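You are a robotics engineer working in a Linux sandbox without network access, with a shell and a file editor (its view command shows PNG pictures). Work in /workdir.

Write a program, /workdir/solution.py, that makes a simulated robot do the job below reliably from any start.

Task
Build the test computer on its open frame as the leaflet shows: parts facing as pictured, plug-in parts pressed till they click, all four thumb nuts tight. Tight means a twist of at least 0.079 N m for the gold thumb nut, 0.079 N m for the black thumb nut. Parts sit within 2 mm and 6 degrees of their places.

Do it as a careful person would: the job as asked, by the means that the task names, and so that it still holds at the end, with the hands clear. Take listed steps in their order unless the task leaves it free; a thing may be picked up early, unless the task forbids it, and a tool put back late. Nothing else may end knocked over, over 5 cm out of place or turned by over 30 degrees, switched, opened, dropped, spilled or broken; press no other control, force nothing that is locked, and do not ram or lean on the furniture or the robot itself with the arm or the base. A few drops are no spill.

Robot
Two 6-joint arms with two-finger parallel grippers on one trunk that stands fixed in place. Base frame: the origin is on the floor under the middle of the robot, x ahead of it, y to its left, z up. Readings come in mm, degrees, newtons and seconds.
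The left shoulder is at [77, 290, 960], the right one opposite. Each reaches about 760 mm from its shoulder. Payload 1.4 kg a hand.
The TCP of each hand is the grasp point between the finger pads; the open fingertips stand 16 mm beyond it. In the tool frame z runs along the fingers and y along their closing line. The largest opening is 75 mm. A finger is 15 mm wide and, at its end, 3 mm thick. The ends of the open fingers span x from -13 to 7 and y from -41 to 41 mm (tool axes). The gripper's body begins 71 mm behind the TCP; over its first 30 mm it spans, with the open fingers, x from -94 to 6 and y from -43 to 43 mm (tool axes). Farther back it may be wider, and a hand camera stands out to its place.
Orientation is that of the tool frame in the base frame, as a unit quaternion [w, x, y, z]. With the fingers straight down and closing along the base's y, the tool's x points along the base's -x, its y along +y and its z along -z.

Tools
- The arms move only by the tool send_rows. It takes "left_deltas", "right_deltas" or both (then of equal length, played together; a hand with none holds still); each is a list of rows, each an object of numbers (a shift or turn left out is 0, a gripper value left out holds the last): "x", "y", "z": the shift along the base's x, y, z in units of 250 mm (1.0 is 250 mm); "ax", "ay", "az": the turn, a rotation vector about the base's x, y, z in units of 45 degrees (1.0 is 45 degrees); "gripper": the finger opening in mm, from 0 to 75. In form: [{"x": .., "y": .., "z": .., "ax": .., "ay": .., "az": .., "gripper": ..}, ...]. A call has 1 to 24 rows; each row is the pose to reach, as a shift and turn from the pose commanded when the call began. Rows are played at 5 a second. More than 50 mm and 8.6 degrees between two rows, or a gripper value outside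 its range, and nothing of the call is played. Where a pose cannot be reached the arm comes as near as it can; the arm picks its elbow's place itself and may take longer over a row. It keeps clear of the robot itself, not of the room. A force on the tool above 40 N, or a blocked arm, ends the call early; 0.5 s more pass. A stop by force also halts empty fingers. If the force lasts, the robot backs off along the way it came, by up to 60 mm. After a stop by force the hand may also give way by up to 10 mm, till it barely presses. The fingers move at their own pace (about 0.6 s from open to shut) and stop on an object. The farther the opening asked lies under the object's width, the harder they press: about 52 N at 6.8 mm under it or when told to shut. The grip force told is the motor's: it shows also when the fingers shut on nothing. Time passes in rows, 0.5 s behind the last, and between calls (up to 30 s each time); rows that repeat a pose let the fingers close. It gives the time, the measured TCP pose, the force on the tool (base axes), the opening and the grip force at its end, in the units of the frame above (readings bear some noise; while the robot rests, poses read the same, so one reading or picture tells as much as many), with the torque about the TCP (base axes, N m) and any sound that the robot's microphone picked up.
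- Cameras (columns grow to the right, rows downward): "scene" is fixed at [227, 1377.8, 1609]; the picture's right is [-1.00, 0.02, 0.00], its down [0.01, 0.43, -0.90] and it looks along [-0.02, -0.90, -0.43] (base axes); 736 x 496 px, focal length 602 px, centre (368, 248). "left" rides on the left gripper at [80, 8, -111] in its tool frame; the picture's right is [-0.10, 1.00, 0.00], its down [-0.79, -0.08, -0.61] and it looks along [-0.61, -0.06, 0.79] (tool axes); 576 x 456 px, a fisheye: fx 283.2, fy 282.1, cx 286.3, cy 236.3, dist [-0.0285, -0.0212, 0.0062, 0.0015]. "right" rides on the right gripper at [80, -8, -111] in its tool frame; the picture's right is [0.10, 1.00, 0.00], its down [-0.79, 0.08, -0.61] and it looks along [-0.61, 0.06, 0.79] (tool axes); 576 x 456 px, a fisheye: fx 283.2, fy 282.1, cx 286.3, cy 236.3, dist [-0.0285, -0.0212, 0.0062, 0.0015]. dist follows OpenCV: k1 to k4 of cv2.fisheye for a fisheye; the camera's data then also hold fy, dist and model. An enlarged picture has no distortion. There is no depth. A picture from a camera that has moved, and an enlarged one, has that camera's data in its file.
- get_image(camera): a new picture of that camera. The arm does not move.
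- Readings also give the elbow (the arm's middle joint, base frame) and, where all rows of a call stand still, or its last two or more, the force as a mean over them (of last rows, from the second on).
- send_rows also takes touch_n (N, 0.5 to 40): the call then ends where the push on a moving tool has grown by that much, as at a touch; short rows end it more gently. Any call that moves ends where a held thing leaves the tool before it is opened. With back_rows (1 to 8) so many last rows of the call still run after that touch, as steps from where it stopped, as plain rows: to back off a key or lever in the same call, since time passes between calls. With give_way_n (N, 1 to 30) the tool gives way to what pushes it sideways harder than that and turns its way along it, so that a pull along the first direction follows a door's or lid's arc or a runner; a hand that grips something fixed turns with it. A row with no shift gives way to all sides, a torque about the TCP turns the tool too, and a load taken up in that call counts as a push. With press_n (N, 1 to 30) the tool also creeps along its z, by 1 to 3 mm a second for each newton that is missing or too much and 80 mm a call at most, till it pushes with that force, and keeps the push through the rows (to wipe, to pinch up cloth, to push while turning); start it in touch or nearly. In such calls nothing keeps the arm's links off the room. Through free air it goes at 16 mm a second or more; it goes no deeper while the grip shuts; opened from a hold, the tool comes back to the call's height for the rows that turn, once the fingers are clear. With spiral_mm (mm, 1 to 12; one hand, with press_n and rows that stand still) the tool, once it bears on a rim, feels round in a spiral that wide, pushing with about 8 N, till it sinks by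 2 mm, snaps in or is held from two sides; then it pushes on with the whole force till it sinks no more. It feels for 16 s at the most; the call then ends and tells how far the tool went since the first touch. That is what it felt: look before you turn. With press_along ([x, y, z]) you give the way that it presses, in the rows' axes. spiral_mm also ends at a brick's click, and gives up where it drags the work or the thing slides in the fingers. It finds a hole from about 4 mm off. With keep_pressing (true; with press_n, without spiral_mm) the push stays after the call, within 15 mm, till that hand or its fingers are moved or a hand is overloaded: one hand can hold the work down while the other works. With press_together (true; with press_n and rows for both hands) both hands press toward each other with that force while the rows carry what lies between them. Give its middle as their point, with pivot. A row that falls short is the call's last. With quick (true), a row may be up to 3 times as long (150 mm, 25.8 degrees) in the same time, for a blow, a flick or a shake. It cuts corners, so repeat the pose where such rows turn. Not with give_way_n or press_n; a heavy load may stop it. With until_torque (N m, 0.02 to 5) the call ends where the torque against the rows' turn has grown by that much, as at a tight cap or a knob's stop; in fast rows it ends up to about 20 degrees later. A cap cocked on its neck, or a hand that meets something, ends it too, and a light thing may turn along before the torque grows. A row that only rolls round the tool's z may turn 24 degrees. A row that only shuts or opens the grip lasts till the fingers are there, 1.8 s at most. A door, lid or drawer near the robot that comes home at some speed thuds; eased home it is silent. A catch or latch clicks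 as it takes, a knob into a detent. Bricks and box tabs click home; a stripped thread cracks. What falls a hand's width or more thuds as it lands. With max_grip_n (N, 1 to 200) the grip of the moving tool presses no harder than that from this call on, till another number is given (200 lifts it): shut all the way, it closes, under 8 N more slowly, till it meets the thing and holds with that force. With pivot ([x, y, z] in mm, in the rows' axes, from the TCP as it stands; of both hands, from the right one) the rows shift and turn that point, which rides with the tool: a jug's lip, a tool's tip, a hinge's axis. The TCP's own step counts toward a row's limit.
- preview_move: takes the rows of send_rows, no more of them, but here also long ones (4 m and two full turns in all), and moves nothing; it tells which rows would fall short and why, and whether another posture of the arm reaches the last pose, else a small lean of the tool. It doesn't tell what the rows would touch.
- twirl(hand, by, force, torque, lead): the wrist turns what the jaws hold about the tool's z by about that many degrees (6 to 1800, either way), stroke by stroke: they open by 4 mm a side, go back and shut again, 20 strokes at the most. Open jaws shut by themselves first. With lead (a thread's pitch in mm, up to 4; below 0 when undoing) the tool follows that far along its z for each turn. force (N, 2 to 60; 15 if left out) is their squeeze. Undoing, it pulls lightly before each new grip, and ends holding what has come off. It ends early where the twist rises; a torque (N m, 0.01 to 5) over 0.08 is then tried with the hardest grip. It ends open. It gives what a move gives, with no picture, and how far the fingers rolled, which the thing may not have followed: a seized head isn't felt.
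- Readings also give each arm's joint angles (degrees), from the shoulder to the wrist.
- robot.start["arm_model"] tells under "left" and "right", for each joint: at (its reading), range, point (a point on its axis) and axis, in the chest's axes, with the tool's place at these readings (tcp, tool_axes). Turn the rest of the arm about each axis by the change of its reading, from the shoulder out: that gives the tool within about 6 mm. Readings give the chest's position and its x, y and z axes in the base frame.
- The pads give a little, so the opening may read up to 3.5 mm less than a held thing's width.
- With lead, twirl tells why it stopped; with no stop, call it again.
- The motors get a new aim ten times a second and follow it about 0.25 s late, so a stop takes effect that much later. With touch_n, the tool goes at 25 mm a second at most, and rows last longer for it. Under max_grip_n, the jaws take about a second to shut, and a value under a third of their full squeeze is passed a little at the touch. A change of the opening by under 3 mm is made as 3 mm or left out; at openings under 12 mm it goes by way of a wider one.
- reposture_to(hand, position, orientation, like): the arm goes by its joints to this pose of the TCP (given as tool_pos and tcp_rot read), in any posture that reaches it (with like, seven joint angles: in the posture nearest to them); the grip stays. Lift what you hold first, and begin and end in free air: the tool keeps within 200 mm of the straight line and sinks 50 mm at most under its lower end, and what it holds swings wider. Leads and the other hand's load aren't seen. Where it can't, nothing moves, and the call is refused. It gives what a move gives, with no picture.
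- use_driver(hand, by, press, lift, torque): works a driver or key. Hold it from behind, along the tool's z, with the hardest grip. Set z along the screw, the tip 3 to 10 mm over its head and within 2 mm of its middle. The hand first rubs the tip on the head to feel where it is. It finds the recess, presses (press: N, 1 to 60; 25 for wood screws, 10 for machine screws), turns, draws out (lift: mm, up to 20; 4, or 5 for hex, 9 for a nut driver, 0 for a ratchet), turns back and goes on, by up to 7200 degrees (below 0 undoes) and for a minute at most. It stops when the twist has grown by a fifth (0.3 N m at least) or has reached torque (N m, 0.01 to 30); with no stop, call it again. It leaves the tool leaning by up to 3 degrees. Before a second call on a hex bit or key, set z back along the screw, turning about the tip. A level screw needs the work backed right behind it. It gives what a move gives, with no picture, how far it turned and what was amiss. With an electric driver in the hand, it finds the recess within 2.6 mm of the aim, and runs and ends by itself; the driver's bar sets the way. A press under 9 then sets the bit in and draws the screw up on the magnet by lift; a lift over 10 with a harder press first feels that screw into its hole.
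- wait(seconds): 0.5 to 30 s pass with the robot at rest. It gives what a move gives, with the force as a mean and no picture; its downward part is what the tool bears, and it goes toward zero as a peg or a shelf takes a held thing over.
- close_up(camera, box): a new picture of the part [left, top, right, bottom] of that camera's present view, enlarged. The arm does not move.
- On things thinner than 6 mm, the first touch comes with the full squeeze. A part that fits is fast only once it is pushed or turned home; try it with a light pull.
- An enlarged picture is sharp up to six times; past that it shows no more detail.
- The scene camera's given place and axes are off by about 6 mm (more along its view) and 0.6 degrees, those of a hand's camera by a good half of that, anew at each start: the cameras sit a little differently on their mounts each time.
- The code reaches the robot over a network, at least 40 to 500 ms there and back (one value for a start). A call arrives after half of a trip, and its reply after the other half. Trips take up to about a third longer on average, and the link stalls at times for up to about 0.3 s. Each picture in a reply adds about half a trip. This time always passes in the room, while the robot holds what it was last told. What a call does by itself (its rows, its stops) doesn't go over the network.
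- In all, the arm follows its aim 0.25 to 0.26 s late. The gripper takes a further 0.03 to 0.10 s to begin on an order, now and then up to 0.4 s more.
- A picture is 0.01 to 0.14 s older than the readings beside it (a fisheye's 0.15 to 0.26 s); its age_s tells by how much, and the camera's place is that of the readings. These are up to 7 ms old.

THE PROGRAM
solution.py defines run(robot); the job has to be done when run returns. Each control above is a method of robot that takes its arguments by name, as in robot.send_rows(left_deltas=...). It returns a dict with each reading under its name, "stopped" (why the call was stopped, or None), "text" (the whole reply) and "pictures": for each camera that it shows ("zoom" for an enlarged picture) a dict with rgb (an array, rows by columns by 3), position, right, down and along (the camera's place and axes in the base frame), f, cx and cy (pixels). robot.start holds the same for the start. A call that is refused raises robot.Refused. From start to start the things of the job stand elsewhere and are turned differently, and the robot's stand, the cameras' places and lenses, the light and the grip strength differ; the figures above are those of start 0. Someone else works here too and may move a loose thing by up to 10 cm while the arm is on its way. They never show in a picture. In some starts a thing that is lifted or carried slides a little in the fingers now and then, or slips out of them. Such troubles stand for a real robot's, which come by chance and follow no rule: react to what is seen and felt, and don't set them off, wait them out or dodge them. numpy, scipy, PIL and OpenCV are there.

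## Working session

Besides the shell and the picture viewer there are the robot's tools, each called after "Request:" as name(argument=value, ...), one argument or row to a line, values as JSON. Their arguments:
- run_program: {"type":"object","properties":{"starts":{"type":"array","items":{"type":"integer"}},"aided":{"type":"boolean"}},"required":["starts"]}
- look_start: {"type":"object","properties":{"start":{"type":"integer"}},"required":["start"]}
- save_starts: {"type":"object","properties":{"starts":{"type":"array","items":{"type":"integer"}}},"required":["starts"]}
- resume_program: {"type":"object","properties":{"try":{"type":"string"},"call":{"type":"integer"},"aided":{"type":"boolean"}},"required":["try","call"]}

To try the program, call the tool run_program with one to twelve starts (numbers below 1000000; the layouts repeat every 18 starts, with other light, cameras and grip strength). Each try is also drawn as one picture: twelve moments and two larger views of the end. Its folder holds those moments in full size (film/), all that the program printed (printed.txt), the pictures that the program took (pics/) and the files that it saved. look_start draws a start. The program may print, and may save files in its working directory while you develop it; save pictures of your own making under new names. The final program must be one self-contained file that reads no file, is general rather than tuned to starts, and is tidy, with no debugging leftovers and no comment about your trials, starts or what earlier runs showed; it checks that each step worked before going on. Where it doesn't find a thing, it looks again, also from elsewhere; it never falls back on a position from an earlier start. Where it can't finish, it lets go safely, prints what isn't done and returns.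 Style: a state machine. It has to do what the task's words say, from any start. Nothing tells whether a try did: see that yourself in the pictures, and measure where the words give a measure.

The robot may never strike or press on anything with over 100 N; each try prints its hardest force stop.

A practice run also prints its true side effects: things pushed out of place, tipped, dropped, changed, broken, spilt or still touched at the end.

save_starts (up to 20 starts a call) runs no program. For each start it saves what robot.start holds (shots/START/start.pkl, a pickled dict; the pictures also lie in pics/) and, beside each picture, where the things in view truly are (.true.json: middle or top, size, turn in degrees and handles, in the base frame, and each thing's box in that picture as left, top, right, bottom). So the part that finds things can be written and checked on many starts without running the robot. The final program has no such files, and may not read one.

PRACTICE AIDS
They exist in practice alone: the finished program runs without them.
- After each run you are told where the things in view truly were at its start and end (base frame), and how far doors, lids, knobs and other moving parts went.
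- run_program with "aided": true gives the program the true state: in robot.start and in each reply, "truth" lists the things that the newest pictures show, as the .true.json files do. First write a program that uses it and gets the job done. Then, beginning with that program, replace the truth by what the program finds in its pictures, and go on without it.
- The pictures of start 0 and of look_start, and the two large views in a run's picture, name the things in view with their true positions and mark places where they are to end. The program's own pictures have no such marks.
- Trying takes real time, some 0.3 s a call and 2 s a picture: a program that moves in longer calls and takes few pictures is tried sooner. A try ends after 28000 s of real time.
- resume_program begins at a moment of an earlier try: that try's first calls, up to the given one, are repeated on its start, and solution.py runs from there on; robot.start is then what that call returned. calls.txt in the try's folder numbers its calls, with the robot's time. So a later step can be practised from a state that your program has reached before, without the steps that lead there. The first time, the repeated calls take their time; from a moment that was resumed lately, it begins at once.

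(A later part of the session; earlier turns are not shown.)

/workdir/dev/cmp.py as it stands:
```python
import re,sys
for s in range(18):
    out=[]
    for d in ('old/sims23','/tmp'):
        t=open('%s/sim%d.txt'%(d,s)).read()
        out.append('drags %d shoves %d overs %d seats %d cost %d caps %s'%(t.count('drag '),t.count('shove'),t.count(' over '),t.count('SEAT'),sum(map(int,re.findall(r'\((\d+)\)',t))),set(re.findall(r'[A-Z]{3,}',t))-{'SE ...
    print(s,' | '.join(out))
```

```bash
cd /workdir; awk '/checkpoint 341 accept/,/checkpoint 431 accept/' runs/060_start32/printed.txt | grep -v "meas frame" | cut -c1-170 | head -70; grep -n "left the tool" -B4 -A12 runs/060_start32/printed.txt | grep -v "meas frame" | sed -n '/put_down/,$p' | cut -c1-170 | head -20
```

```text
== checkpoint 341 accept gold nut t=776 real=1194
choose processor pick left 5.46 53.4 [ 0.  0. -1.] [422.21 506.41 755.98]
== checkpoint 341 pick processor t=776 real=1194
087 meas processor     ok  q0.79 s0.75 c0.83 n797 su0.7 tw[-0.4  0.8  0.4  0.2  0.1  0.2] @[421.8 507.2 756.4]
088 meas processor     ok  q0.69 s0.76 c0.63 n869 su0.6 tw[ 0.2 -0.3  0.5  0.1  0.1 -0. ] @[422.3 506.3 756.5]
close_on miss [-1.29  1.72  1.09]
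close_on miss [-1.18 -0.46 -0.33]
gripped 38.8 40.0
choose processor deliver left 2.21 49.4 [-0.  0. -1.] [475.32 217.06 765.41]
== checkpoint 351 deliver processor t=800 real=1218
090 meas processor     ok  q0.74 s0.84 c0.65 n564 su0.9 tw[ 0.  -0.9 -0.1  0.   0.3 -0.1] @[473.5 214.9 785.4]
092 meas processor     ok  q0.68 s0.76 c0.62 n639 su0.2 tw[-0.  -0.1  0.1  0.   0.1  0.1] @[473.3 217.2 770.6]
hover [-2.14 -0.09] 4.93 5.06 [-0.01  0.39 -0.79  0.52 -0.05  0.21]
hover [0.64 0.65] 4.28 4.46 [-0.01 -0.13  0.04  0.11 -0.21 -0.23]
lower [ 0.82 -0.48] [2.16 2.36] [0.3 0.2 4. ] 
lower [ 0.93 -0.27] [2.26 2.34] [0.1 0.4 4.9] 
bear 5.0 [1.17 0.66] [2.  2.2] [-0.6  0.2  4. ] 
== checkpoint 362 check processor t=822 real=1257
094 meas processor     ok  q0.78 s0.79 c0.76 n641 su2.6 tw[ 0.1  0.4  2.   2.5  0.5 -0.7] @[475.5 217.7 767.5]
inspect [-0.12  0.79] 0.74 2.65
Trouble in 'check': the processor does not sit right
== checkpoint 364 recover processor t=824 real=1260
choose processor pick left 5.84 49.4 [-0.01  0.05 -1.  ] [475.53 217.78 767.19]
== checkpoint 366 pick processor t=828 real=1263
095 meas processor     ok  q0.73 s0.77 c0.69 n749 su1.1 tw[ 0.3  1.4  0.   0.6  0.2 -0.1] @[475.8 219.2 767.2]
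096 meas processor     ok  q0.73 s0.78 c0.68 n781 su0.7 tw[-0.4  0.3 -0.2  0.3  0.1  0. ] @[475.3 218.8 766.8]
close_on miss [-0.91  0.   -0.62]
close_on miss [-0.28 -1.14 -0.16]
gripped 38.8 40.0
choose processor deliver left 1.76 49.4 [-0.    0.01 -1.  ] [475.41 217.4  765.47]
== checkpoint 377 deliver processor t=851 real=1287
098 meas processor     ok  q0.80 s0.82 c0.77 n599 su1.0 tw[-0.  -0.   0.4 -0.   0.2  1. ] @[473.5 215.5 783.2]
100 meas processor     ok  q0.74 s0.75 c0.73 n614 su0.4 tw[ 0.1  0.1  0.2  0.  -0.1  0.1] @[475.6 217.7 771.2]
hover [-0.1  -0.11] 5.5 5.59 [ 0.02  0.11 -0.12  0.1   0.11  0.  ]
lower [-1.09 -0.07] [2.57 2.63] [ 0.7 -0.2  3.1] 
lower [-1.    0.18] [2.47 2.53] [-2.6  0.1  3.3] 
bear 5.0 [-1.36 -0.77] [2.36 2.64] [-0.3  0.5  3.9] 
== checkpoint 387 check processor t=869 real=1320
102 meas processor     ok  q0.78 s0.82 c0.74 n647 su3.0 tw[-1.   0.1  1.1 -0.5  3.2  0.4] @[474.5 217.8 766.5]
inspect [-1.21  0.06] -0.58 1.84
== checkpoint 389 accept processor t=870 real=1322
choose contact frame pick left 10.06 31.4 [-0.37  0.26 -0.89] [438.87 414.21 755.06]
== checkpoint 389 pick contact frame t=870 real=1323
103 meas contact frame ok  q0.73 s0.70 c0.76 n483 su1.5 tw[-0.3  1.6 -0.2  0.4  0.2 -0.2] @[438.5 415.9 754.9]
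104 meas contact frame ok  q0.58 s0.68 c0.49 n265 su0.8 tw[-0.4  0.2 -0.3 -0.1  0.2  0.1] @[438.4 415.1 754.6]
close_on miss [ 0.13 -0.44  0.06]
gripped 17.3 18.0
choose contact frame deliver left 2.45 27.4 [-0.02  0.26 -0.96] [475.68 217.47 768.09]
== checkpoint 397 deliver contact frame t=886 real=1342
   #398 send_rows [] stopped in row 5 (left hand): the held thing left the tool; the commanded pose is now the measured one []
Trouble in 'deliver': the left arm was stopped: stopped in row 5 (left hand): the held thing left the tool; the commanded pose is now the measured one
== checkpoint 399 recover contact frame t=889 real=1345
== checkpoint 402 search contact frame t=894 real=1349
guess contact frame 2.36 [475.15 413.27 756.76]
guess contact frame 2.33 [475.78 412.04 759.  ]
   cand [(0.84, 180), (0.78, 1), (0.79, 0), (0.83, 180), (0.83, 180), (0.78, 0), (0.78, 0), (0.59, 180), (0.18, 89), (0.23, 94)] 1.76 1.33 0.47
105 iden contact frame ok  q0.79 s0.72 c0.86 n631 su4.1 tw[  2.7   4.8 -10.9  11.4  22.4  -0.8] @[477.7 415.5 745.2]
choose contact frame pick left 7.02 31.4 [-0.   -0.01 -1.  ] [478.45 415.52 746.31]
== checkpoint 407 pick contact frame t=902 real=1363
106 meas contact frame ok  q0.76 s0.66 c0.89 n673 su1.1 tw[ 0.6  1.1 -1.4  0.3  0.1  0.1] @[479.  416.6 744.9]
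107 meas contact frame ok  q0.71 s0.62 c0.82 n633 su1.2 tw[ 0.2 -0.3 -0.7 -0.   0.1 -0.1] @[478.8 416.  744.6]
close_on miss [-1.23  1.5  -1.41]
close_on miss [-0.44  0.09 -0.96]
close_on miss [-0.05  0.46  1.04]
close_on miss [1.21 0.55 1.1 ]
close_on miss [0.2  0.58 0.85]
gripped 17.3 18.0
choose contact frame deliver left 1.13 31.4 [-0. -0. -1.] [475.65 217.49 768.1 ]
== checkpoint 419 deliver contact frame t=932 real=1387
109 meas contact frame ok  q0.69 s0.69 c0.69 n618 su1.9 tw[ 0.5 -1.2  1.3  0.4 -0.   0.8] @[475.7 216.6 797.4]
618-choose cooler put_down left 25.05 83.7 [ 0.72 -0.54 -0.45] [640.   285.47 751.8 ]
619-== checkpoint 720 put_down cooler t=1677 real=2584
620:   #722 send_rows [] stopped in row 7 (left hand): the held thing left the tool; the commanded pose is now the measured one []
621:Trouble in 'put_down': the left arm was stopped: stopped in row 7 (left hand): the held thing left the tool; the commanded pose is now the measured one
622-== checkpoint 723 recover cooler t=1692 real=2600
623-== checkpoint 725 search cooler t=1696 real=2602
624-guess cooler 1.17 [569.4  164.57 829.05]
625-   cand [(0.53, 73), (0.37, 118), (0.36, 107), (0.3, 56), (0.24, 48), (0.27, 46), (0.25, 110), (0.42, 82), (0.12, 22), (0.69, 89), (0.29, 54), (0.23, 144)] 0.78 0.9 0
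626-196 iden cooler        BAD q0.69 s0.68 c0.71 n210 su5.2 tw[-27.8  -9.7  -2.4  -2.1   3.5   3.2] @[573.7 219.9 778.7]
627-guess cooler 1.01 [537.46 154.61 844.19]
628-   cand [(0.5, 89), (0.46, 71), (0.69, 90), (0.39, 126), (0.42, 111), (0.7, 91), (0.52, 91), (0.48, 91), (0.56, 77), (0.37, 48), (0.42, 81), (0.31, 179)] 0.71 0.92 0.
629-197 iden cooler        BAD q0.70 s0.71 c0.70 n212 su2.5 tw[ -8.1  -4.5   0.7  -2.5   9.9 -14. ] @[569.1 220.3 785.6]
630-guess cooler 0.71 [541.45 150.53 831.7 ]
631-   cand [(0.4, 61), (0.41, 82), (0.49, 83), (0.33, 112), (0.51, 119), (0.36, 117), (0.57, 90), (0.39, 97), (0.4, 92), (0.45, 74), (0.26, 41), (0.36, 83)] 0.39 1.14 0.
632-198 iden cooler        ok  q0.57 s0.56 c0.58 n327 su3.4 tw[ 9.7 12.   1.7 -0.8  4.9 14.7] @[569.9 220.2 784.1]
633-choose cooler pick left 48.99 50.4 [ 0.06 -0.26 -0.96] [569.74 220.24 783.98]
--
732-223 meas fan           ok  q0.67 s0.70 c0.64 n141 su1.4 tw[ 0.1 -0.3  0.1 -0.5  0.   0. ] @[545.2 -68.6 855.4]
733-choose fan deliver right 1.9 38.4 [ 0.69 -0.   -0.72] [ 570. -270.  780.]
734-== checkpoint 851 deliver fan t=2029 real=3088
```

```bash
cd /workdir; ls; wc -l src/*.py; nproc
```

```text
dev
dump.py
lib.py
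m.py
mk.py
old
p.sh
pics
q.sh
runs
shots
sims.sh
solution.py
src
start0
tab.py
   149 src/a_geom.py
    85 src/b_kin.py
   544 src/c_vision.py
   218 src/d_models.py
   114 src/d_parts.py
   182 src/e_world.py
   247 src/f_arm.py
   464 src/g_sight.py
   551 src/h_plan.py
   253 src/h_slide.py
   772 src/i_skills.py
   257 src/j_job.py
  3836 total
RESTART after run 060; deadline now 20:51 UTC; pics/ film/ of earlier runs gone
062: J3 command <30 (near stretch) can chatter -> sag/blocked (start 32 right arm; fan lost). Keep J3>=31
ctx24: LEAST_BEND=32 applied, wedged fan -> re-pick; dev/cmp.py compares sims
2
```

```bash
cd /workdir; cat src/j_job.py
```

```text
# ------------------------------------------------------------------- the job

class Job:
    """The build as a state machine. Each state is a method that gives the name of the next one."""

    PATIENCE, PRESSES = 12, 6

    def __init__(self, robot):
        self.robot, self.scene = robot, Scene(robot)
        self.skills = Skills(self.scene)
        self.planner, self.arms = self.skills.planner, self.scene.arms
        self.steps = seats(self.scene.computer)
        self.goal = self.thing = self.move = self.hand = self.berth = self.failed = None
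        self.pulls, self.lookouts, self.coaxings, self.examinations, self.start_afresh = 8, -1, 0, 0, False
        self.state, self.troubles, self.searches, self.shunned, self.set_aside = "survey", 0, 0, [], []

    def advance(self):
        try:
            self.state = getattr(self, self.state)()
        except (Trouble, self.robot.Refused) as trouble:
            print(f"Trouble in '{self.state}': {trouble}")
            self.troubles, self.failed = self.troubles + 1, self.state
            self.state = "recover" if self.troubles < self.PATIENCE else "finish"

    def survey(self):
        for arm in self.arms:
            self.skills.park(arm)
        for arm, outlook in itertools.product(self.arms, OUTLOOKS):
            self.skills.look_from(arm, outlook, first=True)
        return "choose"

    def choose(self):
        """Takes up the next step of the leaflet, once the frame stands within easy reach."""
        if not self.steps:
            return "finish"
        self.goal = self.steps[0]
        if self.scene.computer.local is None or (self.searches < 3 and self.strays()):
            return "search"
        if self.lookouts < 2 * len(NOOKS) - 1 and len(self.scene.placed()) < len(self.scene.things):
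            return "search"
        if any(arm.load and (self.start_afresh or not self.pulls and arm.load.name != self.goal.name) for arm in self.arms):
            self.goal = Aside(None)
            return self.decide([])
        self.start_afresh = False
        if self.pulls:
            return "arrange"
        things = [thing for thing in self.scene.named(self.goal.name) if thing.local is not None]
        for thing in things:
            if thing.hand is None and not (thing.certain or lies_flat(thing) or self.examinations > 6):
                self.thing = thing
                return "examine"
            if thing.hand is None and gap(thing.pose, self.skills.place(self.goal))[0] < 9 + self.goal.rim * self.goal.plugged:
                self.thing = thing
                if self.goal.screwed or self.goal.fast:
                    return "accept" if self.goal.fast else "tighten"
                self.goal.align(thing)
                across, heights = self.skills.miss(thing, self.goal)
                if self.goal.plugged and self.goal.holds(norm(across), *heights) and self.goal.presses < self.PRESSES:
                    return "press"
        return self.decide(things) if things else "search"

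    def strays(self):
        """The things that have gone missing since they were seen."""
        return [thing for thing in self.scene.things if thing.local is None and thing.last is not None]

    def decide(self, things):
        """Plans for the one of some things that is easiest to bring to the goal."""
        held = [arm.load for arm in self.arms if arm.load is not None]
        moves = [(self.planner.plan(thing, self.goal, self.shunned), thing) for thing in held or things]
        self.move, self.thing = min(moves, key=lambda entry: entry[0].cost if entry[0] else np.inf)
        trace("choose", self.thing.name, *((self.move.action, self.move.arm.side, self.move.cost, self.move.opening, (self.move.place @ self.move.grasp)[:3, 2], self.move.place[:3, 3]) if self.move else ()))
        return self.move.action if self.move else "shed" if held else "coax"

    def arrange(self):
        """Clears the way for the frame and plans the next pull at it."""
        computer = self.scene.computer
        self.berth = self.planner.berth() if self.berth is None else self.berth
        lane = self.planner.lane(self.berth, 22.0)
        things = [thing for thing in self.scene.placed() if thing is not computer and self.scene.is_loose(thing)
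                  and lane.distance(apply(thing.pose, thing.shape.corners)).min() <= (-22.0 if thing.shape.radius > 40 else 0.0)]
        if self.planner.remoteness(computer.pose, self.berth) > (25.0 if self.berth[0, 3] < 460 else 12.0) or any(arm.load for arm in self.arms):
            if things and self.troubles < 3 or any(arm.load for arm in self.arms):
                self.goal = Aside(Relief([(lane, pose()), *self.planner.reserved()]))
                return self.decide(things)
            self.move = self.planner.pull(self.berth)
            trace("pull", gap(computer.pose, self.berth), *((self.move.arm.side, self.move.shift, self.move.grasp[:3, 3]) if self.move else ()))
            if self.move is not None:
                self.pulls -= 1
                return "draw"
        self.pulls = 0
        return "choose"

    def draw(self):
        self.skills.draw(self.move)
        return "choose"

    def search(self):
        """Looks round for what is missing: first where a thing was last, then from another place each time."""
        self.searches += 1
        if self.searches > 44:
            raise Trouble(f"no {self.goal.name} is to be seen")
        if self.strays() and self.searches % 12 in (1, 2):
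            self.skills.look_over(self.strays()[0], (0, 50, -50)[self.searches % 3])
        else:
            self.lookouts += 1
            rounds, k = divmod(self.lookouts // 2, len(NOOKS + OUTLOOKS))
            (x, y, z), yaw, pitch = (NOOKS + OUTLOOKS)[k]
            self.skills.look_from(self.arms[self.lookouts % 2], ((x, y - 25 * (rounds % 3), z), yaw + 15 * (rounds % 3), pitch))
        return "choose"

    def examine(self):
        """Finds out which way round the fan stands."""
        self.examinations += 1
        self.skills.examine(self.thing, (30, 0, -30)[self.examinations % 3])
        return "choose"

    def coax(self):
        """Plans for a thing that no grasp fits."""
        self.coaxings += 1
        self.move = Coaxer(self.planner).plan(self.thing) if self.thing.hand is None and self.coaxings < 40 else None
        if self.move is None:
            return "make_room"
        trace("coax", self.thing.name, self.move.action, self.move.arm.side, self.move.cost, self.move.opening, self.move.shift, self.move.place[:3, 3])
        return self.move.action

    def make_room(self):
        """Sets aside the nearest part that hems a thing in."""
        def apart(other):
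            return other.shape.distance(apply(inverse(other.pose) @ self.thing.pose, self.thing.shape.corners)).min()

        others = [other for other in self.scene.placed() if other not in (self.thing, self.scene.computer, *self.set_aside)]
        for other in sorted(others, key=apart) if self.thing.hand is None else ():
            self.move = self.planner.plan(other, Aside(None), self.shunned) if apart(other) < 45 else None
            if self.move is not None:
                self.thing = other
                self.set_aside.append(other)
                return "pick"
        raise Trouble(f"the {self.thing.name} cannot be got hold of")

    def drag(self):
        self.skills.drag(self.move, self.thing)
        return "choose"

    def shove(self):
        self.skills.shove(self.move, self.thing)
        return "choose"

    def tip_up(self):
        self.skills.tip_up(self.move, self.thing)
        return "choose"

    def pick(self):
        self.skills.pick(self.move, self.thing)
        return "choose"

    def put_down(self):
        self.skills.put_down(self.move)
        return "choose"

    def shed(self):
        self.skills.shed(next(arm for arm in self.arms if arm.load))
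        return "choose"

    def hand_over(self):
        self.skills.hand_over(self.move, self.thing)
        return "choose"

    def deliver(self):
        if isinstance(self.goal, Aside):
            return "put_down"
        self.goal.local, self.hand = inverse(self.scene.computer.pose) @ self.move.place, self.move.arm
        if self.goal.screwed:
            self.skills.fasten(self.move, self.goal)
            return "tighten"
        self.goal.presses = 0
        self.skills.fit(self.move, self.goal)
        return "check"

    def tighten(self):
        self.hand = self.skills.tighten(self.thing, self.goal)
        return "check"

    def check(self):
        """A part is done when it is seen in its place and, if it is to, has clicked or got tight."""
        seat = self.goal
        across, low, high = self.skills.inspect(self.hand, self.thing, seat)
        if seat.plugged and not seat.fast and seat.holds(across, low, high) and seat.presses < self.PRESSES:
            weak = seat.forces and seat.hardest < max(seat.forces)
            if seat.name == "fan" and seat.presses == 2:
                self.thing.certain = False
                return "choose"
            return "refit" if weak and low > 4.0 and not seat.presses else "press"
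        if not seat.fast and (across > 2.0 or high > 2.0 or low + high > seat.rim):
            if across == np.inf:
                self.thing.forget()
            raise Trouble(f"the {self.thing.name} does not sit right")
        if seat.plugged and not seat.fast:
            print(f"Not sure: the {seat.name} is down in its socket, but no click was heard")
        return "accept"

    def accept(self):
        self.skills.join(self.thing, self.steps.pop(0))
        self.troubles, self.searches, self.coaxings, self.shunned, self.set_aside = 0, 0, 0, [], []
        return "choose"

    def refit(self):
        self.goal.presses += 1
        self.move = self.planner.plan(self.thing, self.goal)
        if self.move is not None:
            self.hand = self.move.arm
            self.skills.refit(self.move, self.thing, self.goal)
        return "check" if self.thing.local is not None else "choose"

    def press(self):
        try:
            self.hand = self.skills.press(self.thing, self.goal)
        finally:
            self.goal.presses += 1
        return "check"

    def recover(self):
        """Gets the hands clear and has the next try go another way."""
        if self.move is not None and self.failed in ("pick", "hand_over", "draw"):
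            self.shunned.append((self.move.arm, self.move.grasp))
        for arm in self.arms:
            self.skills.get_clear(arm)
        self.start_afresh = self.troubles % 2 == 0
        if any(arm.load and not self.scene.look_at(arm, arm.load, SLIDING, SLIPPED, 0.33 + 0.12 * self.start_afresh) for arm in self.arms):
            return "shed"
        lying = self.thing is not None and self.thing.local is not None and self.thing.hand is None
        return "review" if lying and self.failed in ("pick", "drag", "shove", "tip_up") else "choose"

    def review(self):
        """Looks what a mishap has done to a thing and its neighbours."""
        self.scene.distrust(self.thing.middle)
        self.skills.look_over(self.thing, (0, 40, -40)[self.troubles % 3])
        return "choose"

    def finish(self):
        """Leaves the hands empty and clear of everything."""
        for arm in sorted(self.arms, key=lambda arm: arm.load is None):
            with contextlib.suppress(Trouble, self.robot.Refused):
                if self.steps:
                    self.skills.get_clear(arm)
                if arm.load is not None:
                    self.skills.lay_down(arm)
                self.skills.park(arm)
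        for step in self.steps:
            print(f"Not done: the {step.name}")


def run(robot):
    job = Job(robot)
    while job.state is not None:
        job.advance()
```

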